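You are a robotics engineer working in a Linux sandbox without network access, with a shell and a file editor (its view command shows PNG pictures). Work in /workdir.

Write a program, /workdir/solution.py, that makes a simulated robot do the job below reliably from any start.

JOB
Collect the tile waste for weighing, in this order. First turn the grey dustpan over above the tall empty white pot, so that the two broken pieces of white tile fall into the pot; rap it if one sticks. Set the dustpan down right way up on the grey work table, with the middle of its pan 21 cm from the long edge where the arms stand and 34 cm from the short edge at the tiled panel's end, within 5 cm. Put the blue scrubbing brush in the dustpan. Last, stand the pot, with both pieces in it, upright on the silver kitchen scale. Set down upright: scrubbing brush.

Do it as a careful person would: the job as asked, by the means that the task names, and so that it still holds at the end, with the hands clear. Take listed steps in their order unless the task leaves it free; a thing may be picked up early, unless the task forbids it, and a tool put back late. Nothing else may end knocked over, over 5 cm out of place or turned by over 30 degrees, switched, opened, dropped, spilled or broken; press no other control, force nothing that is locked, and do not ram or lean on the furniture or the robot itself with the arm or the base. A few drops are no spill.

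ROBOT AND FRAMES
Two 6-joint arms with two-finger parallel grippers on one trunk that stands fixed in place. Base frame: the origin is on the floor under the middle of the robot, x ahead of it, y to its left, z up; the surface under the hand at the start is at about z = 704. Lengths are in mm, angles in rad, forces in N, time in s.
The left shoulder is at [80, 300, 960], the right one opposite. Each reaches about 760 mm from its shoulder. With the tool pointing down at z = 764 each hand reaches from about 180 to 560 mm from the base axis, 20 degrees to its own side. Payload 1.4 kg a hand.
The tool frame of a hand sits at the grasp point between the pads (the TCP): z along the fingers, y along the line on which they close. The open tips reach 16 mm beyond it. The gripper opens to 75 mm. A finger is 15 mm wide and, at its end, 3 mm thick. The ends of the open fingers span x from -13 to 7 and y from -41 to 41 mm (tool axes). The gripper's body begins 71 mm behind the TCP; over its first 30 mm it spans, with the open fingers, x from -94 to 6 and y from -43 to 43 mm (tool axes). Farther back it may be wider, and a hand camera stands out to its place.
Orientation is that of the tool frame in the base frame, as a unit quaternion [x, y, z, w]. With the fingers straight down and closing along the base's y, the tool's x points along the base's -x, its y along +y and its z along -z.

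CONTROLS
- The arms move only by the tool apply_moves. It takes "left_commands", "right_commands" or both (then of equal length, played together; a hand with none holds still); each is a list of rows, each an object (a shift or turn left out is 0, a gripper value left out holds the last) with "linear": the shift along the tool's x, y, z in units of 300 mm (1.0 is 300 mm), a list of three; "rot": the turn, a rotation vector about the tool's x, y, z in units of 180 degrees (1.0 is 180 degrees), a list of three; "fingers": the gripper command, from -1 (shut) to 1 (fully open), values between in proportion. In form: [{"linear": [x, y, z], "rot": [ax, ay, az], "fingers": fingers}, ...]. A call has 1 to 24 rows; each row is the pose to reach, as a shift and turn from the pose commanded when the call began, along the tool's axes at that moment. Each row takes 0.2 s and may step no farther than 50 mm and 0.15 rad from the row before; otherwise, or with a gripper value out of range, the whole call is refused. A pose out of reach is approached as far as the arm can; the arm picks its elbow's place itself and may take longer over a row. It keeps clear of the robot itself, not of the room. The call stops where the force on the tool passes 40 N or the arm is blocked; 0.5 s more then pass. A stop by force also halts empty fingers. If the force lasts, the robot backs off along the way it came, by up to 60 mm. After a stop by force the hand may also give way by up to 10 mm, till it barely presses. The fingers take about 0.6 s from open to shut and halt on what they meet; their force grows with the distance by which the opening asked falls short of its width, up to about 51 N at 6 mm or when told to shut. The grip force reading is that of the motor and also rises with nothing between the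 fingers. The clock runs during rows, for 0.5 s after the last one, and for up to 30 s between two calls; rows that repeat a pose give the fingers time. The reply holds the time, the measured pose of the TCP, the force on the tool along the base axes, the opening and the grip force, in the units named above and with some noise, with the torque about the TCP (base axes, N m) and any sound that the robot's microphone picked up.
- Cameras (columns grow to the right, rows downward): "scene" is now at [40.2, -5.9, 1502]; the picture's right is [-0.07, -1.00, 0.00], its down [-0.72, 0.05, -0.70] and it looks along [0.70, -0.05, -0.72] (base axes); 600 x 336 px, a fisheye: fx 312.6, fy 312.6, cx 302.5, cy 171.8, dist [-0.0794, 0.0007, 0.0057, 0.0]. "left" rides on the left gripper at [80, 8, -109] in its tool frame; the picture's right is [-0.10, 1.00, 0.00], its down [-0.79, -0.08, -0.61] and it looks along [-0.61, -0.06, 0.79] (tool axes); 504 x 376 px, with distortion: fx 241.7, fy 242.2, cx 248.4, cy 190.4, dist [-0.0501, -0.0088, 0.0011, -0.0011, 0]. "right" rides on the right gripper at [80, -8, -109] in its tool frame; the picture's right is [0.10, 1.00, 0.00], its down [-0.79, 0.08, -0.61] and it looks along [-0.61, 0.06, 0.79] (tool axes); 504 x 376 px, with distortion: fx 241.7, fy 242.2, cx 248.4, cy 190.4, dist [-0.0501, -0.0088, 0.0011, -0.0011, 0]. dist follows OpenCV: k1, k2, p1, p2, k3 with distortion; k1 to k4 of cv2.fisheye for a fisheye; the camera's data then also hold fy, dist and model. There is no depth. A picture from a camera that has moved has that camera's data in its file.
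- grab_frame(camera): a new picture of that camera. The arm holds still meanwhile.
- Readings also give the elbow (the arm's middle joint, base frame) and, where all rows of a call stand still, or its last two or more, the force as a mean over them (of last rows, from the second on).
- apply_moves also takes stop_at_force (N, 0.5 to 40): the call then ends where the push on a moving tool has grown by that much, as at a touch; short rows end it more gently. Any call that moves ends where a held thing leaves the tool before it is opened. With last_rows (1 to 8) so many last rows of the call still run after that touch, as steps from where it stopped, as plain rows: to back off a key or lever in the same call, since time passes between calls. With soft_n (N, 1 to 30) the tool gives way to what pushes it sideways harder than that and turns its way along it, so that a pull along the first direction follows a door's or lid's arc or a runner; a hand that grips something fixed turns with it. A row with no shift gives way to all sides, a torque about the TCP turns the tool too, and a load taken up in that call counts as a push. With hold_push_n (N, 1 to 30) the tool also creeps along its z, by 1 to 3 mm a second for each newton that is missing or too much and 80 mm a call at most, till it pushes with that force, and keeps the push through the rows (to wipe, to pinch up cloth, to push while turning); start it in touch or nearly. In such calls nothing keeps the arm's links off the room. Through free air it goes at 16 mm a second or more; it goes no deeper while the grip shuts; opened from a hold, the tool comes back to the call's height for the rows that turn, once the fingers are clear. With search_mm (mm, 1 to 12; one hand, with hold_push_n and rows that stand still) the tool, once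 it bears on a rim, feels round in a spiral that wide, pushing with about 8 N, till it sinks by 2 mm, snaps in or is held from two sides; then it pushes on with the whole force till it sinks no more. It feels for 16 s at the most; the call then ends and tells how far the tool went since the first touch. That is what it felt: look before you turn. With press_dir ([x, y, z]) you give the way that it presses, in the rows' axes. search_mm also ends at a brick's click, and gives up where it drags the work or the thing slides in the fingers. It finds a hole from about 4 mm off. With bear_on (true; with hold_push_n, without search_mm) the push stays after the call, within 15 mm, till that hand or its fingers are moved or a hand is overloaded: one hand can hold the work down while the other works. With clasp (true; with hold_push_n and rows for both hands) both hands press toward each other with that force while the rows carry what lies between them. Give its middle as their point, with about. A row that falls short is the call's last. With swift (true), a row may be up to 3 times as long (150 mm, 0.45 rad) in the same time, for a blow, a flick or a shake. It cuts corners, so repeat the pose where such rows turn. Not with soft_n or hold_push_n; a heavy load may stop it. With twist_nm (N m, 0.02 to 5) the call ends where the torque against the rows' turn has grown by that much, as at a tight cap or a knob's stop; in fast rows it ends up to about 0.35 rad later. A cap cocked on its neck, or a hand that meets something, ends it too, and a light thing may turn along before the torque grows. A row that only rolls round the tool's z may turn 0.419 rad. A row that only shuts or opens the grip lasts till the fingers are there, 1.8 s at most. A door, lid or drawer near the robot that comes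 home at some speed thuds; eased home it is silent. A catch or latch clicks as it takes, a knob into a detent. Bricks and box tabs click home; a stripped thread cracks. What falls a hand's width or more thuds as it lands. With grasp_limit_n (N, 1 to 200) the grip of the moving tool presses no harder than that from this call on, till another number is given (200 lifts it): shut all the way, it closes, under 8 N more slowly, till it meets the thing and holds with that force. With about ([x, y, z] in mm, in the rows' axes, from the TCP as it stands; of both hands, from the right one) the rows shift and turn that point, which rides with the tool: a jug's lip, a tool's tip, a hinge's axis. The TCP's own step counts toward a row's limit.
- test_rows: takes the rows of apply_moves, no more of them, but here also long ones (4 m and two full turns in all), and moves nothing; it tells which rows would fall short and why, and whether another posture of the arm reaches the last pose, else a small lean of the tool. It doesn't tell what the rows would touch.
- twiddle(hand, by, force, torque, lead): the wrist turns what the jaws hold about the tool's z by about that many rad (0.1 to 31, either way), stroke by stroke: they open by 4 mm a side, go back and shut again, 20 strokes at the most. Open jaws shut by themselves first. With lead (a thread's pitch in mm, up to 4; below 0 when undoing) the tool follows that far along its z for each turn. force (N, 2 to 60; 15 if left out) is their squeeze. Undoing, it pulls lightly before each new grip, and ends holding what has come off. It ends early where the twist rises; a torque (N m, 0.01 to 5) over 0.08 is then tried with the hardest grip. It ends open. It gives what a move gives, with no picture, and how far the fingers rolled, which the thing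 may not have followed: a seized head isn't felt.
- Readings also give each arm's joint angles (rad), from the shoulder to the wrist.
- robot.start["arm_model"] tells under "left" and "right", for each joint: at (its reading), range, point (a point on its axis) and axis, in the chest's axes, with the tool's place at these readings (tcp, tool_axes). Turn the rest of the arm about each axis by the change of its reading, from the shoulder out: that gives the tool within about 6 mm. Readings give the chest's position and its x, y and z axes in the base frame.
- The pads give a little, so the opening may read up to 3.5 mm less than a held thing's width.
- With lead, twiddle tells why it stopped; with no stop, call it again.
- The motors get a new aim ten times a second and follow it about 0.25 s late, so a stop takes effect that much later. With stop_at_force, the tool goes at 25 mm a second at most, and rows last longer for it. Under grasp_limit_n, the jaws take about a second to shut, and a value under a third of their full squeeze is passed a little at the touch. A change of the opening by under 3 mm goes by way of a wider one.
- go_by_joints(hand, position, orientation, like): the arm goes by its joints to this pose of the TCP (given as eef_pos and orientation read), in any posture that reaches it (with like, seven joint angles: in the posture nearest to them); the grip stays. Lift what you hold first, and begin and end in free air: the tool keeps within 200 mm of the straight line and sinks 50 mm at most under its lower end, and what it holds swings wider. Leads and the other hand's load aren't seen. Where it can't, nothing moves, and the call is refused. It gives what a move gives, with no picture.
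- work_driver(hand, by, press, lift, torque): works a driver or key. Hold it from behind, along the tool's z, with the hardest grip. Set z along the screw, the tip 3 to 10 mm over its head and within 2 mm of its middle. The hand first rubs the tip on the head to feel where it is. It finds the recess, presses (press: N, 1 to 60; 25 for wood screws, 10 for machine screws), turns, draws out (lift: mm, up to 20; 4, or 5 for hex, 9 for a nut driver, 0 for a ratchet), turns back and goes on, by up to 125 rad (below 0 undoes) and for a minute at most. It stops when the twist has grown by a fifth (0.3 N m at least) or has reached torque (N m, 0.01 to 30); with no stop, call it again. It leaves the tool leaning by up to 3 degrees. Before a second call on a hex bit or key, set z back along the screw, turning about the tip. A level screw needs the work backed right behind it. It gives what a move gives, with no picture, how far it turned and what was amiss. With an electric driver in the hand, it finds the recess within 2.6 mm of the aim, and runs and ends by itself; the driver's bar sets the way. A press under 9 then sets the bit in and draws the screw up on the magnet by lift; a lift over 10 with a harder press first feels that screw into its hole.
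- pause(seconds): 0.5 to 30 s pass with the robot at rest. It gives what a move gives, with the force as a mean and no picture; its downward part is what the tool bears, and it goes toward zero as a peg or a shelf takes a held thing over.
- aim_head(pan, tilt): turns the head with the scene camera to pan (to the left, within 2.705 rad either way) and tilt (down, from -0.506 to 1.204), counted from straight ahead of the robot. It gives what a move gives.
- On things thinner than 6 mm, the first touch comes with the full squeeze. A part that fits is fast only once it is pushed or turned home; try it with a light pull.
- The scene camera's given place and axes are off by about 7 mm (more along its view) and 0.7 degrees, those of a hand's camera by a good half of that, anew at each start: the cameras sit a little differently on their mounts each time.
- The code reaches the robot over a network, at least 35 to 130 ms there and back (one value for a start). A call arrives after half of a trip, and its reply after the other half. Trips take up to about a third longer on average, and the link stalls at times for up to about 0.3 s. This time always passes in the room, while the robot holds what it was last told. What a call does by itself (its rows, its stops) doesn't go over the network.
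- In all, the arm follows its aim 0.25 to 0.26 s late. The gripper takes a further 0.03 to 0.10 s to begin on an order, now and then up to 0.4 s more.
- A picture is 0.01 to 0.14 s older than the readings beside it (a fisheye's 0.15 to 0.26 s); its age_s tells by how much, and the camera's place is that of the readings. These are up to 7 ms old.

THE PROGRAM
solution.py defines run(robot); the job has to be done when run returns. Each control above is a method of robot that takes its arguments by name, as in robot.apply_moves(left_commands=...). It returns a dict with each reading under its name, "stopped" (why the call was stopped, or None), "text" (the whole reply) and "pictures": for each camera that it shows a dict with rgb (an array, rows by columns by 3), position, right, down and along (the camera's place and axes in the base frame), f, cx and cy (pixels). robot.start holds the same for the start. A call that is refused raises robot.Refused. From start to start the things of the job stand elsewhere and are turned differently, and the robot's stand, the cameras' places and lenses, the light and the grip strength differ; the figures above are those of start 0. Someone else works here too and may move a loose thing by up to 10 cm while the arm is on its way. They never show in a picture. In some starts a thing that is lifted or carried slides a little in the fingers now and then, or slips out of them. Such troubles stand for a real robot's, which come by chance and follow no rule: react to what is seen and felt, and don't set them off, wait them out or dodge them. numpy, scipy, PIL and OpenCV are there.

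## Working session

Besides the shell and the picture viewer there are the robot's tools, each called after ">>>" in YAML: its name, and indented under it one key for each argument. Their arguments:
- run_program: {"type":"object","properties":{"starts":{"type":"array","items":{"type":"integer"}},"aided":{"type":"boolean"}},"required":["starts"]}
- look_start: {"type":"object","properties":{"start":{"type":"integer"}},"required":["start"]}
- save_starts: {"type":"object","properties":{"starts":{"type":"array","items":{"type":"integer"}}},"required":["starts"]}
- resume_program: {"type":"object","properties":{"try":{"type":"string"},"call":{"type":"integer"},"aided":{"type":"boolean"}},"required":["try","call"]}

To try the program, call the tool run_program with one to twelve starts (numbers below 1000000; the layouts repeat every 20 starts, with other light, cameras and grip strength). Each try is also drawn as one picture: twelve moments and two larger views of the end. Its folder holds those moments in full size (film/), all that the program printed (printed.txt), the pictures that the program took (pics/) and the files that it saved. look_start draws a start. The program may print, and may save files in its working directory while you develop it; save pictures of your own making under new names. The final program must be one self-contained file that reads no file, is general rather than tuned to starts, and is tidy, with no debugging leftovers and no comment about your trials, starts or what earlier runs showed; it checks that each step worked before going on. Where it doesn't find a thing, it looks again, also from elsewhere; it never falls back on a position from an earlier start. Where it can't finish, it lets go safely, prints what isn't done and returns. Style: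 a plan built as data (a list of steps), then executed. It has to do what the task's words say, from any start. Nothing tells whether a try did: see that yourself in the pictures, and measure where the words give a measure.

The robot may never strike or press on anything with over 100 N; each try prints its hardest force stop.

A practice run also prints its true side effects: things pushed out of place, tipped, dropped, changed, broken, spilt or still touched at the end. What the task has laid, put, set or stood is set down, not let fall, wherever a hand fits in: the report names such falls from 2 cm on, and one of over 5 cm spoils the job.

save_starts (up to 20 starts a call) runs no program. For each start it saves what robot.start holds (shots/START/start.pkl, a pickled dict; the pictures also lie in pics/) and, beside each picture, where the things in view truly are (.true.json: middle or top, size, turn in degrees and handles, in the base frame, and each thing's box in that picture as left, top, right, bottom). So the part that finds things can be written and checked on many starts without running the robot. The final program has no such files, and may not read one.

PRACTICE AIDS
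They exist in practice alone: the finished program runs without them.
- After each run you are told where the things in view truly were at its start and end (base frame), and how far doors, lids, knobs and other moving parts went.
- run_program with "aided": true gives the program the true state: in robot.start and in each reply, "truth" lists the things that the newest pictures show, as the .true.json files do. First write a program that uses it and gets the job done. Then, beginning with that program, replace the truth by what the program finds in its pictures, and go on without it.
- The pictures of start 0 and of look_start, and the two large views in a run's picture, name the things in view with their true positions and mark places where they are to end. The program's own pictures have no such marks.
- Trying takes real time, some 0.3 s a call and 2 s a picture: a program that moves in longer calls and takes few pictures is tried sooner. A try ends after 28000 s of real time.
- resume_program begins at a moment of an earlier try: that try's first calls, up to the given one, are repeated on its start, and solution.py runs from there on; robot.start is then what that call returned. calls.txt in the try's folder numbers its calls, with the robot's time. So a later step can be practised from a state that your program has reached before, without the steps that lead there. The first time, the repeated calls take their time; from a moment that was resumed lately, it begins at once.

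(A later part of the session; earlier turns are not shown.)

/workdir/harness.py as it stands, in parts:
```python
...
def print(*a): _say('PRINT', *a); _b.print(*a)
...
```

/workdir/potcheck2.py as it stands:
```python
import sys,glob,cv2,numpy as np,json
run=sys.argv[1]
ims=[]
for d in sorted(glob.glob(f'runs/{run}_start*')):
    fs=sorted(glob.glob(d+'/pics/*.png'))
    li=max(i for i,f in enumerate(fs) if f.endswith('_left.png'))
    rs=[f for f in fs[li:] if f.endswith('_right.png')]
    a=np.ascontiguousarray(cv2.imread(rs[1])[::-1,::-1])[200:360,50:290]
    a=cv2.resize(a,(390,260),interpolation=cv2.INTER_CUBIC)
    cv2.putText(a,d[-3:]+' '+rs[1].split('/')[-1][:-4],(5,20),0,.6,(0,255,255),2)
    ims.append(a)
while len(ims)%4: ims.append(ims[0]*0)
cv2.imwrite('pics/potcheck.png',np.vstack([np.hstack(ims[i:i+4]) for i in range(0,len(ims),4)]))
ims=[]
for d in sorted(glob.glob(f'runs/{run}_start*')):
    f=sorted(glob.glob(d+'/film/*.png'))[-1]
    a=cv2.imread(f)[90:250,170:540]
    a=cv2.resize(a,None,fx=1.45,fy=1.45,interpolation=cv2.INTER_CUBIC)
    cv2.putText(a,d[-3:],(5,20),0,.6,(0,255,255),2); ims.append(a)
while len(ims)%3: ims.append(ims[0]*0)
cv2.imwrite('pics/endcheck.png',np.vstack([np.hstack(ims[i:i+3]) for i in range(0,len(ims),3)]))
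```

View /workdir/pics/potcheck.png

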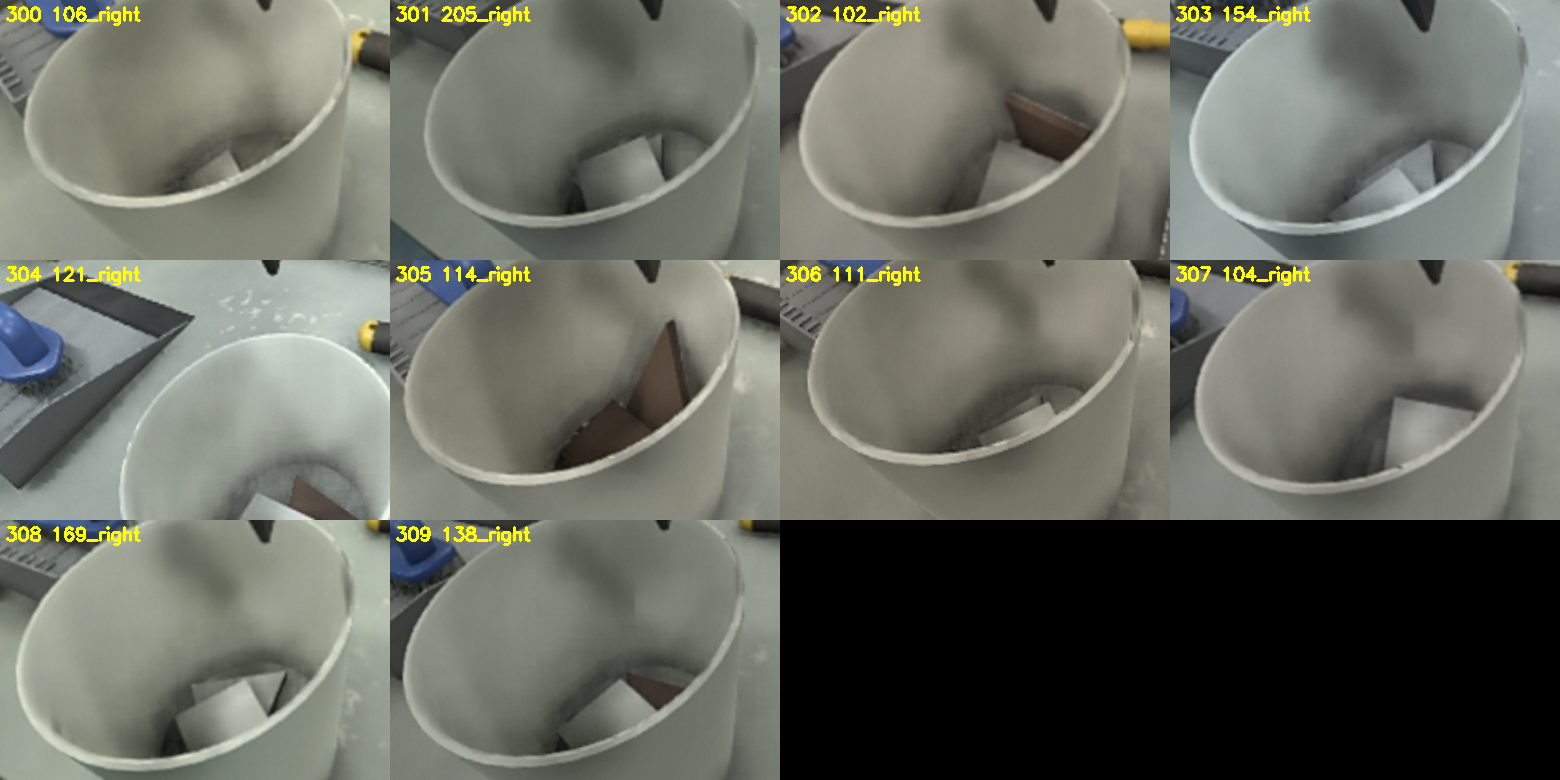

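View /workdir/pics/endcheck.png

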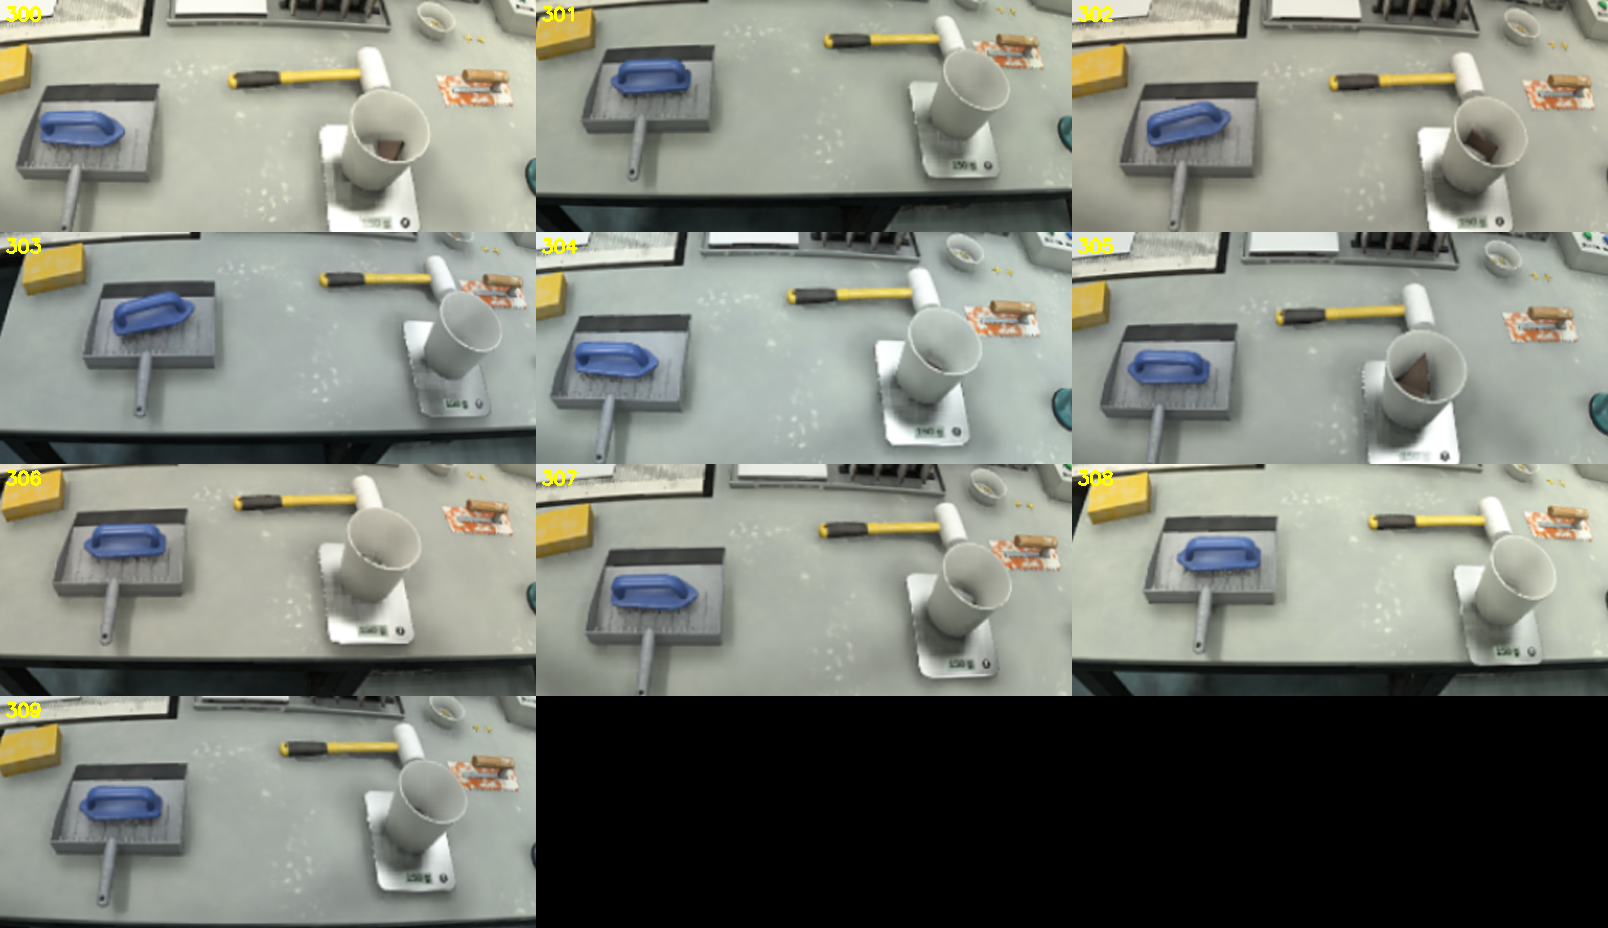

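>>> run_program:
  starts: [310,311,312,313,314,315,316,317,318,319]

```text
start 310: the program ran to its end; ended at 240 s after 147 calls; force stops 0; side effects: none; picture: runs/054_start310/film.png
truly, at the start (base frame, mm): dustpan middle [492.0, 84.0, 736.0], turned 0.0 degrees; mixing pot middle [493.0, -184.0, 769.0], turned -103.0 degrees; broken tile piece middle [600.0, 41.0, 714.0], turned -90.0 degrees; broken tile piece middle [512.0, 49.0, 711.0], turned -90.0 degrees; work table front strip top [430.0, -120.0, 704.0], turned -90.0 degrees; scrubbing brush middle [445.0, 402.0, 746.0], turned -156.0 degrees; dustpan top [530.0, 84.0, 709.0], turned 0.0 degrees; kitchen scale pan top [448.0, -386.0, 722.0], turned -90.0 degrees; kitchen scale middle [430.0, -386.0, 713.0], turned -90.0 degrees; kitchen scale tare button middle [344.0, -441.0, 723.0], slid to -0.0 (shut 0.0, open 2.0); rubber mallet middle [650.0, -296.0, 733.0], turned -87.0 degrees; tiling sponge middle [680.0, 375.0, 727.0]
truly, at the end (base frame, mm): dustpan middle [473.0, 136.0, 736.0], turned 0.0 degrees; mixing pot middle [457.0, -392.0, 787.0], turned -143.0 degrees; work table front strip top [430.0, -120.0, 704.0], turned -90.0 degrees; scrubbing brush middle [522.0, 137.0, 750.0], turned -106.0 degrees; dustpan top [511.0, 136.0, 709.0], turned 0.0 degrees; kitchen scale pan top [448.0, -386.0, 722.0], turned -90.0 degrees; kitchen scale tare button middle [344.0, -441.0, 723.0], slid to -0.0 (shut 0.0, open 2.0); lifter lever middle [409.0, -790.0, 766.0], turned to 48.0 degrees (shut 48.0, open 0.0); kitchen scale middle [430.0, -386.0, 713.0], turned -90.0 degrees; suction lifter middle [430.0, -790.0, 760.0], turned -90.0 degrees
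truly, parts that move: kitchen scale tare button slides from 0 (shut) to 2 (open) mm: -0 at the start, -0 to -0 on the way, -0 at the end; lifter lever turns from 48 (shut) to 0 (open) degrees: 48 at the start, 48 to 48 on the way, 48 at the end
Done.

start 311: the program ran to its end; ended at 183 s after 107 calls; force stops 0; side effects: none; picture: runs/054_start311/film.png
truly, at the start (base frame, mm): dustpan middle [492.0, 197.0, 736.0], turned 0.0 degrees; mixing pot middle [478.0, -55.0, 769.0], turned -155.0 degrees; broken tile piece middle [600.0, 154.0, 714.0], turned -90.0 degrees; broken tile piece middle [512.0, 162.0, 711.0], turned -90.0 degrees; work table front strip top [430.0, -20.0, 704.0], turned -90.0 degrees; scrubbing brush middle [388.0, 485.0, 746.0], turned 135.0 degrees; dustpan top [530.0, 197.0, 709.0], turned 0.0 degrees; kitchen scale pan top [448.0, -273.0, 722.0], turned -90.0 degrees; kitchen scale tare button middle [344.0, -328.0, 723.0], slid to -0.0 (shut 0.0, open 2.0); kitchen scale middle [430.0, -273.0, 713.0], turned -90.0 degrees; rubber mallet middle [650.0, -183.0, 733.0], turned -87.0 degrees; tiling sponge middle [680.0, 475.0, 727.0]; notched spreader middle [650.0, -574.0, 739.0], turned -86.0 degrees; lifter lever middle [409.0, -690.0, 766.0], turned to 48.0 degrees (shut 48.0, open 0.0); suction lifter middle [430.0, -690.0, 760.0], turned -90.0 degrees
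truly, at the end (base frame, mm): dustpan middle [468.0, 242.0, 736.0], turned 0.0 degrees; mixing pot middle [454.0, -276.0, 787.0], turned 169.0 degrees; work table front strip top [430.0, -20.0, 704.0], turned -90.0 degrees; scrubbing brush middle [507.0, 243.0, 750.0], turned 89.0 degrees; dustpan top [506.0, 242.0, 709.0], turned 0.0 degrees; lifter lever middle [409.0, -690.0, 766.0], turned to 48.0 degrees (shut 48.0, open 0.0); suction lifter middle [430.0, -690.0, 760.0], turned -90.0 degrees; grout float middle [430.0, -870.0, 739.0], turned -98.0 degrees
truly, parts that move: kitchen scale tare button slides from 0 (shut) to 2 (open) mm: -0 at the start, -0 to -0 on the way, -0 at the end; lifter lever turns from 48 (shut) to 0 (open) degrees: 48 at the start, 48 to 48 on the way, 48 at the end
Done.

start 312: the program ran to its end; ended at 233 s after 147 calls; force stops 0; side effects: none; picture: runs/054_start312/film.png
truly, at the start (base frame, mm): dustpan middle [522.0, 100.0, 736.0], turned 0.0 degrees; mixing pot middle [507.0, -147.0, 769.0], turned 30.0 degrees; broken tile piece middle [630.0, 57.0, 714.0], turned -90.0 degrees; broken tile piece middle [542.0, 65.0, 711.0], turned -90.0 degrees; work table front strip top [430.0, -70.0, 704.0], turned -90.0 degrees; scrubbing brush middle [489.0, 437.0, 746.0], turned 166.0 degrees; dustpan top [560.0, 100.0, 709.0], turned 0.0 degrees; kitchen scale pan top [478.0, -370.0, 722.0], turned -90.0 degrees; kitchen scale middle [460.0, -370.0, 713.0], turned -90.0 degrees; kitchen scale tare button middle [374.0, -425.0, 723.0], slid to -0.0 (shut 0.0, open 2.0); rubber mallet middle [680.0, -280.0, 733.0], turned -87.0 degrees; tiling sponge middle [680.0, 425.0, 727.0]; notched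 spreader middle [650.0, -624.0, 739.0], turned -86.0 degrees
truly, at the end (base frame, mm): dustpan middle [459.0, 186.0, 736.0], turned 0.0 degrees; mixing pot middle [485.0, -377.0, 787.0], turned 10.0 degrees; work table front strip top [430.0, -70.0, 704.0], turned -90.0 degrees; scrubbing brush middle [501.0, 174.0, 750.0], turned 105.0 degrees; dustpan top [497.0, 186.0, 709.0], turned 0.0 degrees; lifter lever middle [409.0, -740.0, 766.0], turned to 48.0 degrees (shut 48.0, open 0.0); suction lifter middle [430.0, -740.0, 760.0], turned -90.0 degrees; kitchen scale middle [460.0, -370.0, 713.0], turned -90.0 degrees
truly, parts that move: kitchen scale tare button slides from 0 (shut) to 2 (open) mm: -0 at the start, -0 to -0 on the way, -0 at the end; lifter lever turns from 48 (shut) to 0 (open) degrees: 48 at the start, 48 to 48 on the way, 48 at the end
Done.

start 313: the program ran to its end; ended at 224 s after 143 calls; force stops 0; side effects: none; picture: runs/054_start313/film.png
truly, at the start (base frame, mm): dustpan middle [534.0, 100.0, 736.0], turned 0.0 degrees; mixing pot middle [526.0, -195.0, 769.0], turned -178.0 degrees; broken tile piece middle [642.0, 57.0, 714.0], turned -90.0 degrees; broken tile piece middle [554.0, 65.0, 711.0], turned -90.0 degrees; work table front strip top [430.0, -70.0, 704.0], turned -90.0 degrees; scrubbing brush middle [534.0, 446.0, 746.0], turned 87.0 degrees; dustpan top [572.0, 100.0, 709.0], turned 0.0 degrees; kitchen scale pan top [490.0, -370.0, 722.0], turned -90.0 degrees; kitchen scale middle [472.0, -370.0, 713.0], turned -90.0 degrees; kitchen scale tare button middle [386.0, -425.0, 723.0], slid to -0.0 (shut 0.0, open 2.0); rubber mallet middle [692.0, -280.0, 733.0], turned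 -87.0 degrees; tiling sponge middle [680.0, 425.0, 727.0]; notched spreader middle [650.0, -624.0, 739.0], turned -86.0 degrees
truly, at the end (base frame, mm): dustpan middle [460.0, 188.0, 736.0], turned -1.0 degrees; mixing pot middle [499.0, -375.0, 787.0], turned 166.0 degrees; work table front strip top [430.0, -70.0, 704.0], turned -90.0 degrees; scrubbing brush middle [508.0, 189.0, 750.0], turned 89.0 degrees; dustpan top [498.0, 187.0, 709.0], turned -1.0 degrees; kitchen scale pan top [490.0, -370.0, 722.0], turned -90.0 degrees; kitchen scale tare button middle [386.0, -425.0, 723.0], slid to -0.0 (shut 0.0, open 2.0); lifter lever middle [409.0, -740.0, 766.0], turned to 48.0 degrees (shut 48.0, open 0.0); suction lifter middle [430.0, -740.0, 760.0], turned -90.0 degrees; kitchen scale middle [472.0, -370.0, 713.0], turned -90.0 degrees
truly, parts that move: kitchen scale tare button slides from 0 (shut) to 2 (open) mm: -0 at the start, -0 to -0 on the way, -0 at the end; lifter lever turns from 48 (shut) to 0 (open) degrees: 48 at the start, 48 to 48 on the way, 48 at the end
Done.

start 314: the program ran to its end; ended at 196 s after 122 calls; force stops 0; side effects: none; picture: runs/054_start314/film.png
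truly, at the start (base frame, mm): dustpan middle [542.0, 235.0, 736.0], turned 0.0 degrees; mixing pot middle [497.0, -44.0, 769.0], turned 37.0 degrees; broken tile piece middle [650.0, 192.0, 714.0], turned -90.0 degrees; broken tile piece middle [563.0, 200.0, 711.0], turned -90.0 degrees; work table front strip top [480.0, -20.0, 704.0], turned -90.0 degrees; scrubbing brush middle [456.0, 507.0, 746.0], turned 4.0 degrees; dustpan top [580.0, 235.0, 709.0], turned 0.0 degrees; kitchen scale pan top [498.0, -235.0, 722.0], turned -90.0 degrees; kitchen scale tare button middle [394.0, -290.0, 723.0], slid to -0.0 (shut 0.0, open 2.0); kitchen scale middle [480.0, -235.0, 713.0], turned -90.0 degrees; rubber mallet middle [700.0, -145.0, 733.0], turned -87.0 degrees; tiling sponge middle [730.0, 475.0, 727.0]; lifter lever middle [459.0, -690.0, 766.0], turned to 48.0 degrees (shut 48.0, open 0.0); suction lifter middle [480.0, -690.0, 760.0], turned -90.0 degrees; notched spreader middle [700.0, -574.0, 739.0], turned -86.0 degrees
truly, at the end (base frame, mm): dustpan middle [511.0, 234.0, 736.0], turned 0.0 degrees; mixing pot middle [508.0, -238.0, 787.0], turned 12.0 degrees; work table front strip top [480.0, -20.0, 704.0], turned -90.0 degrees; scrubbing brush middle [549.0, 234.0, 750.0], turned 89.0 degrees; dustpan top [548.0, 234.0, 709.0], turned 0.0 degrees; lifter lever middle [459.0, -690.0, 766.0], turned to 48.0 degrees (shut 48.0, open 0.0); suction lifter middle [480.0, -690.0, 760.0], turned -90.0 degrees
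truly, parts that move: kitchen scale tare button slides from 0 (shut) to 2 (open) mm: -0 at the start, -0 to -0 on the way, -0 at the end; lifter lever turns from 48 (shut) to 0 (open) degrees: 48 at the start, 48 to 48 on the way, 48 at the end
Done.

start 315: the program ran to its end; ended at 193 s after 113 calls; force stops 0; side effects: none; picture: runs/054_start315/film.png
truly, at the start (base frame, mm): dustpan middle [492.0, 197.0, 736.0], turned 0.0 degrees; mixing pot middle [482.0, -44.0, 769.0], turned 179.0 degrees; broken tile piece middle [600.0, 154.0, 714.0], turned -90.0 degrees; broken tile piece middle [512.0, 162.0, 711.0], turned -90.0 degrees; work table front strip top [430.0, -70.0, 704.0], turned -90.0 degrees; scrubbing brush middle [367.0, 441.0, 746.0], turned -143.0 degrees; dustpan top [530.0, 197.0, 709.0], turned 0.0 degrees; kitchen scale pan top [448.0, -273.0, 722.0], turned -90.0 degrees; kitchen scale tare button middle [344.0, -328.0, 723.0], slid to -0.0 (shut 0.0, open 2.0); kitchen scale middle [430.0, -273.0, 713.0], turned -90.0 degrees; rubber mallet middle [650.0, -183.0, 733.0], turned -87.0 degrees; tiling sponge middle [680.0, 425.0, 727.0]; notched spreader middle [650.0, -624.0, 739.0], turned -86.0 degrees
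truly, at the end (base frame, mm): dustpan middle [473.0, 192.0, 736.0], turned -1.0 degrees; mixing pot middle [459.0, -277.0, 787.0], turned 151.0 degrees; broken tile piece middle [469.0, -265.0, 737.0], turned -56.0 degrees; work table front strip top [430.0, -70.0, 704.0], turned -90.0 degrees; scrubbing brush middle [509.0, 198.0, 750.0], turned -92.0 degrees; dustpan top [511.0, 191.0, 709.0], turned -1.0 degrees; lifter lever middle [409.0, -740.0, 766.0], turned to 48.0 degrees (shut 48.0, open 0.0); suction lifter middle [430.0, -740.0, 760.0], turned -90.0 degrees; kitchen scale middle [430.0, -273.0, 713.0], turned -90.0 degrees
truly, parts that move: kitchen scale tare button slides from 0 (shut) to 2 (open) mm: -0 at the start, -0 to -0 on the way, -0 at the end; lifter lever turns from 48 (shut) to 0 (open) degrees: 48 at the start, 48 to 48 on the way, 48 at the end
Done.

start 316: the program ran to its end; ended at 255 s after 144 calls; force stops 0; side effects: none; picture: runs/054_start316/film.png
truly, at the start (base frame, mm): dustpan middle [542.0, 100.0, 736.0], turned 0.0 degrees; mixing pot middle [504.0, -151.0, 769.0], turned 180.0 degrees; broken tile piece middle [650.0, 57.0, 714.0], turned -90.0 degrees; broken tile piece middle [562.0, 65.0, 711.0], turned -90.0 degrees; work table front strip top [430.0, -70.0, 704.0], turned -90.0 degrees; scrubbing brush middle [345.0, 441.0, 746.0], turned 109.0 degrees; dustpan top [580.0, 100.0, 709.0], turned 0.0 degrees; kitchen scale pan top [498.0, -370.0, 722.0], turned -90.0 degrees; kitchen scale middle [480.0, -370.0, 713.0], turned -90.0 degrees; kitchen scale tare button middle [394.0, -425.0, 723.0], slid to -0.0 (shut 0.0, open 2.0); tiling sponge middle [680.0, 425.0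, 727.0]; rubber mallet middle [700.0, -280.0, 733.0], turned -87.0 degrees; notched spreader middle [650.0, -624.0, 739.0], turned -86.0 degrees
truly, at the end (base frame, mm): dustpan middle [457.0, 181.0, 736.0], turned -1.0 degrees; mixing pot middle [510.0, -377.0, 787.0], turned 140.0 degrees; work table front strip top [430.0, -70.0, 704.0], turned -90.0 degrees; scrubbing brush middle [495.0, 184.0, 750.0], turned 89.0 degrees; dustpan top [495.0, 181.0, 709.0], turned -1.0 degrees; kitchen scale pan top [498.0, -370.0, 722.0], turned -90.0 degrees; lifter lever middle [409.0, -740.0, 766.0], turned to 48.0 degrees (shut 48.0, open 0.0); kitchen scale tare button middle [394.0, -425.0, 723.0], slid to -0.0 (shut 0.0, open 2.0); suction lifter middle [430.0, -740.0, 760.0], turned -90.0 degrees; kitchen scale middle [480.0, -370.0, 713.0], turned -90.0 degrees
truly, parts that move: kitchen scale tare button slides from 0 (shut) to 2 (open) mm: -0 at the start, -0 to -0 on the way, -0 at the end; lifter lever turns from 48 (shut) to 0 (open) degrees: 48 at the start, 48 to 48 on the way, 48 at the end
Trouble: the brush is not where it was.
Done.

start 317: the program ran to its end; ended at 225 s after 137 calls; force stops 0; side effects: none; picture: runs/054_start317/film.png
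truly, at the start (base frame, mm): dustpan middle [492.0, 136.0, 736.0], turned 0.0 degrees; mixing pot middle [488.0, -117.0, 769.0], turned 79.0 degrees; broken tile piece middle [600.0, 93.0, 714.0], turned -90.0 degrees; broken tile piece middle [512.0, 101.0, 711.0], turned -90.0 degrees; work table front strip top [430.0, -70.0, 704.0], turned -90.0 degrees; scrubbing brush middle [492.0, 430.0, 746.0], turned 168.0 degrees; dustpan top [530.0, 136.0, 709.0], turned 0.0 degrees; kitchen scale pan top [448.0, -334.0, 722.0], turned -90.0 degrees; kitchen scale middle [430.0, -334.0, 713.0], turned -90.0 degrees; kitchen scale tare button middle [344.0, -389.0, 723.0], slid to -0.0 (shut 0.0, open 2.0); rubber mallet middle [650.0, -244.0, 733.0], turned -87.0 degrees; tiling sponge middle [680.0, 425.0, 727.0]; notched spreader middle [650.0, -624.0, 739.0], turned -86.0 degrees
truly, at the end (base frame, mm): dustpan middle [473.0, 192.0, 736.0], turned -1.0 degrees; mixing pot middle [458.0, -341.0, 787.0], turned 40.0 degrees; work table front strip top [430.0, -70.0, 704.0], turned -90.0 degrees; scrubbing brush middle [515.0, 181.0, 750.0], turned 106.0 degrees; dustpan top [511.0, 191.0, 709.0], turned -1.0 degrees; lifter lever middle [409.0, -740.0, 766.0], turned to 48.0 degrees (shut 48.0, open 0.0); suction lifter middle [430.0, -740.0, 760.0], turned -90.0 degrees; kitchen scale middle [430.0, -334.0, 713.0], turned -90.0 degrees
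truly, parts that move: kitchen scale tare button slides from 0 (shut) to 2 (open) mm: -0 at the start, -0 to -0 on the way, -0 at the end; lifter lever turns from 48 (shut) to 0 (open) degrees: 48 at the start, 48 to 48 on the way, 48 at the end
Done.

start 318: the program ran to its end; ended at 210 s after 121 calls; force stops 0; side effects: none; picture: runs/054_start318/film.png
truly, at the start (base frame, mm): dustpan middle [442.0, 86.0, 736.0], turned 0.0 degrees; mixing pot middle [397.0, -187.0, 769.0], turned -161.0 degrees; broken tile piece middle [550.0, 43.0, 714.0], turned -90.0 degrees; broken tile piece middle [462.0, 51.0, 711.0], turned -90.0 degrees; work table front strip top [380.0, -120.0, 704.0], turned -90.0 degrees; scrubbing brush middle [455.0, 410.0, 746.0], turned 18.0 degrees; dustpan top [480.0, 86.0, 709.0], turned 0.0 degrees; kitchen scale pan top [398.0, -384.0, 722.0], turned -90.0 degrees; kitchen scale middle [380.0, -384.0, 713.0], turned -90.0 degrees; kitchen scale tare button middle [294.0, -439.0, 723.0], slid to -0.0 (shut 0.0, open 2.0); rubber mallet middle [600.0, -294.0, 733.0], turned -87.0 degrees; tiling sponge middle [630.0, 375.0, 727.0]; notched spreader middle [600.0, -674.0, 739.0], turned -86.0 degrees
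truly, at the end (base frame, mm): dustpan middle [419.0, 141.0, 736.0], turned -1.0 degrees; mixing pot middle [411.0, -392.0, 787.0], turned 158.0 degrees; work table front strip top [380.0, -120.0, 704.0], turned -90.0 degrees; scrubbing brush middle [463.0, 139.0, 750.0], turned 73.0 degrees; dustpan top [457.0, 141.0, 709.0], turned -1.0 degrees; lifter lever middle [359.0, -790.0, 766.0], turned to 48.0 degrees (shut 48.0, open 0.0); kitchen scale middle [380.0, -384.0, 713.0], turned -90.0 degrees; suction lifter middle [380.0, -790.0, 760.0], turned -90.0 degrees; notched spreader middle [600.0, -674.0, 739.0], turned -86.0 degrees
truly, parts that move: kitchen scale tare button slides from 0 (shut) to 2 (open) mm: -0 at the start, -0 to -0 on the way, -0 at the end; lifter lever turns from 48 (shut) to 0 (open) degrees: 48 at the start, 48 to 48 on the way, 48 at the end
Trouble: the brush is not where it was.
Done.

start 319: the program ran to its end; ended at 218 s after 121 calls; force stops 0; side effects: none; picture: runs/054_start319/film.png
truly, at the start (base frame, mm): dustpan middle [410.0, 100.0, 736.0], turned 0.0 degrees; mixing pot middle [400.0, -128.0, 769.0], turned -98.0 degrees; broken tile piece middle [518.0, 57.0, 714.0], turned -90.0 degrees; broken tile piece middle [430.0, 65.0, 711.0], turned -90.0 degrees; work table front strip top [380.0, -70.0, 704.0], turned -90.0 degrees; scrubbing brush middle [326.0, 437.0, 746.0], turned -144.0 degrees; dustpan top [448.0, 100.0, 709.0], turned 0.0 degrees; kitchen scale pan top [366.0, -370.0, 722.0], turned -90.0 degrees; kitchen scale middle [348.0, -370.0, 713.0], turned -90.0 degrees; rubber mallet middle [568.0, -280.0, 733.0], turned -87.0 degrees; kitchen scale tare button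 middle [262.0, -425.0, 723.0], slid to -0.0 (shut 0.0, open 2.0); tiling sponge middle [630.0, 425.0, 727.0]; notched spreader middle [600.0, -624.0, 739.0], turned -86.0 degrees
truly, at the end (base frame, mm): dustpan middle [424.0, 196.0, 736.0], turned -1.0 degrees; mixing pot middle [375.0, -377.0, 787.0], turned -148.0 degrees; broken tile piece middle [389.0, -370.0, 737.0], turned -142.0 degrees; work table front strip top [380.0, -70.0, 704.0], turned -90.0 degrees; scrubbing brush middle [461.0, 202.0, 750.0], turned -91.0 degrees; dustpan top [462.0, 196.0, 709.0], turned -1.0 degrees; lifter lever middle [359.0, -740.0, 766.0], turned to 48.0 degrees (shut 48.0, open 0.0); suction lifter middle [380.0, -740.0, 760.0], turned -90.0 degrees; kitchen scale middle [348.0, -370.0, 713.0], turned -90.0 degrees; notched spreader middle [600.0, -624.0, 739.0], turned -86.0 degrees
truly, parts that move: kitchen scale tare button slides from 0 (shut) to 2 (open) mm: -0 at the start, -0 to -0 on the way, -0 at the end; lifter lever turns from 48 (shut) to 0 (open) degrees: 48 at the start, 48 to 48 on the way, 48 at the end
Trouble: the brush is not where it was.
Done.
```

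```bash
cd /workdir && python3 potcheck2.py 054 && python3 - <<'EOF'
import numpy as np
# strip top, dustpan top at end, scale pan top, pot
R={310:((430,-120),(511,136),(448,-386),(457,-392)),311:((430,-20),(506,242),(448,-273),(454,-276)),312:((430,-70),(497,186),(478,-370),(485,-377)),
313:((430,-70),(498,187),(490,-370),(499,-375)),314:((480,-20),(548,234),(498,-235),(508,-238)),315:((430,-70),(511,191),(448,-273),(459,-277)),
316:((430,-70),(495,181),(498,-370),(510,-377)),317:((430,-70),(511,191),(448,-334),(458,-341)),318:((380,-120),(457,141),(398,-384),(411,-392)),319:((380,-70),(462,196),(366,-370),(375,-377))}
for s,(a,b,c,d) in R.items():
    print(s, np.array(b)-np.array(a)-(70,270), round(float(np.hypot(*(np.array(b)-np.array(a)-(70,270)))),1), round(float(np.hypot(*(np.array(d)-c))),1))
EOF
```

```text
310 [ 11 -14] 17.8 10.8
311 [ 6 -8] 10.0 6.7
312 [ -3 -14] 14.3 9.9
313 [ -2 -13] 13.2 10.3
314 [ -2 -16] 16.1 10.4
315 [11 -9] 14.2 11.7
316 [ -5 -19] 19.6 13.9
317 [11 -9] 14.2 12.2
318 [ 7 -9] 11.4 15.3
319 [12 -4] 12.6 11.4
```

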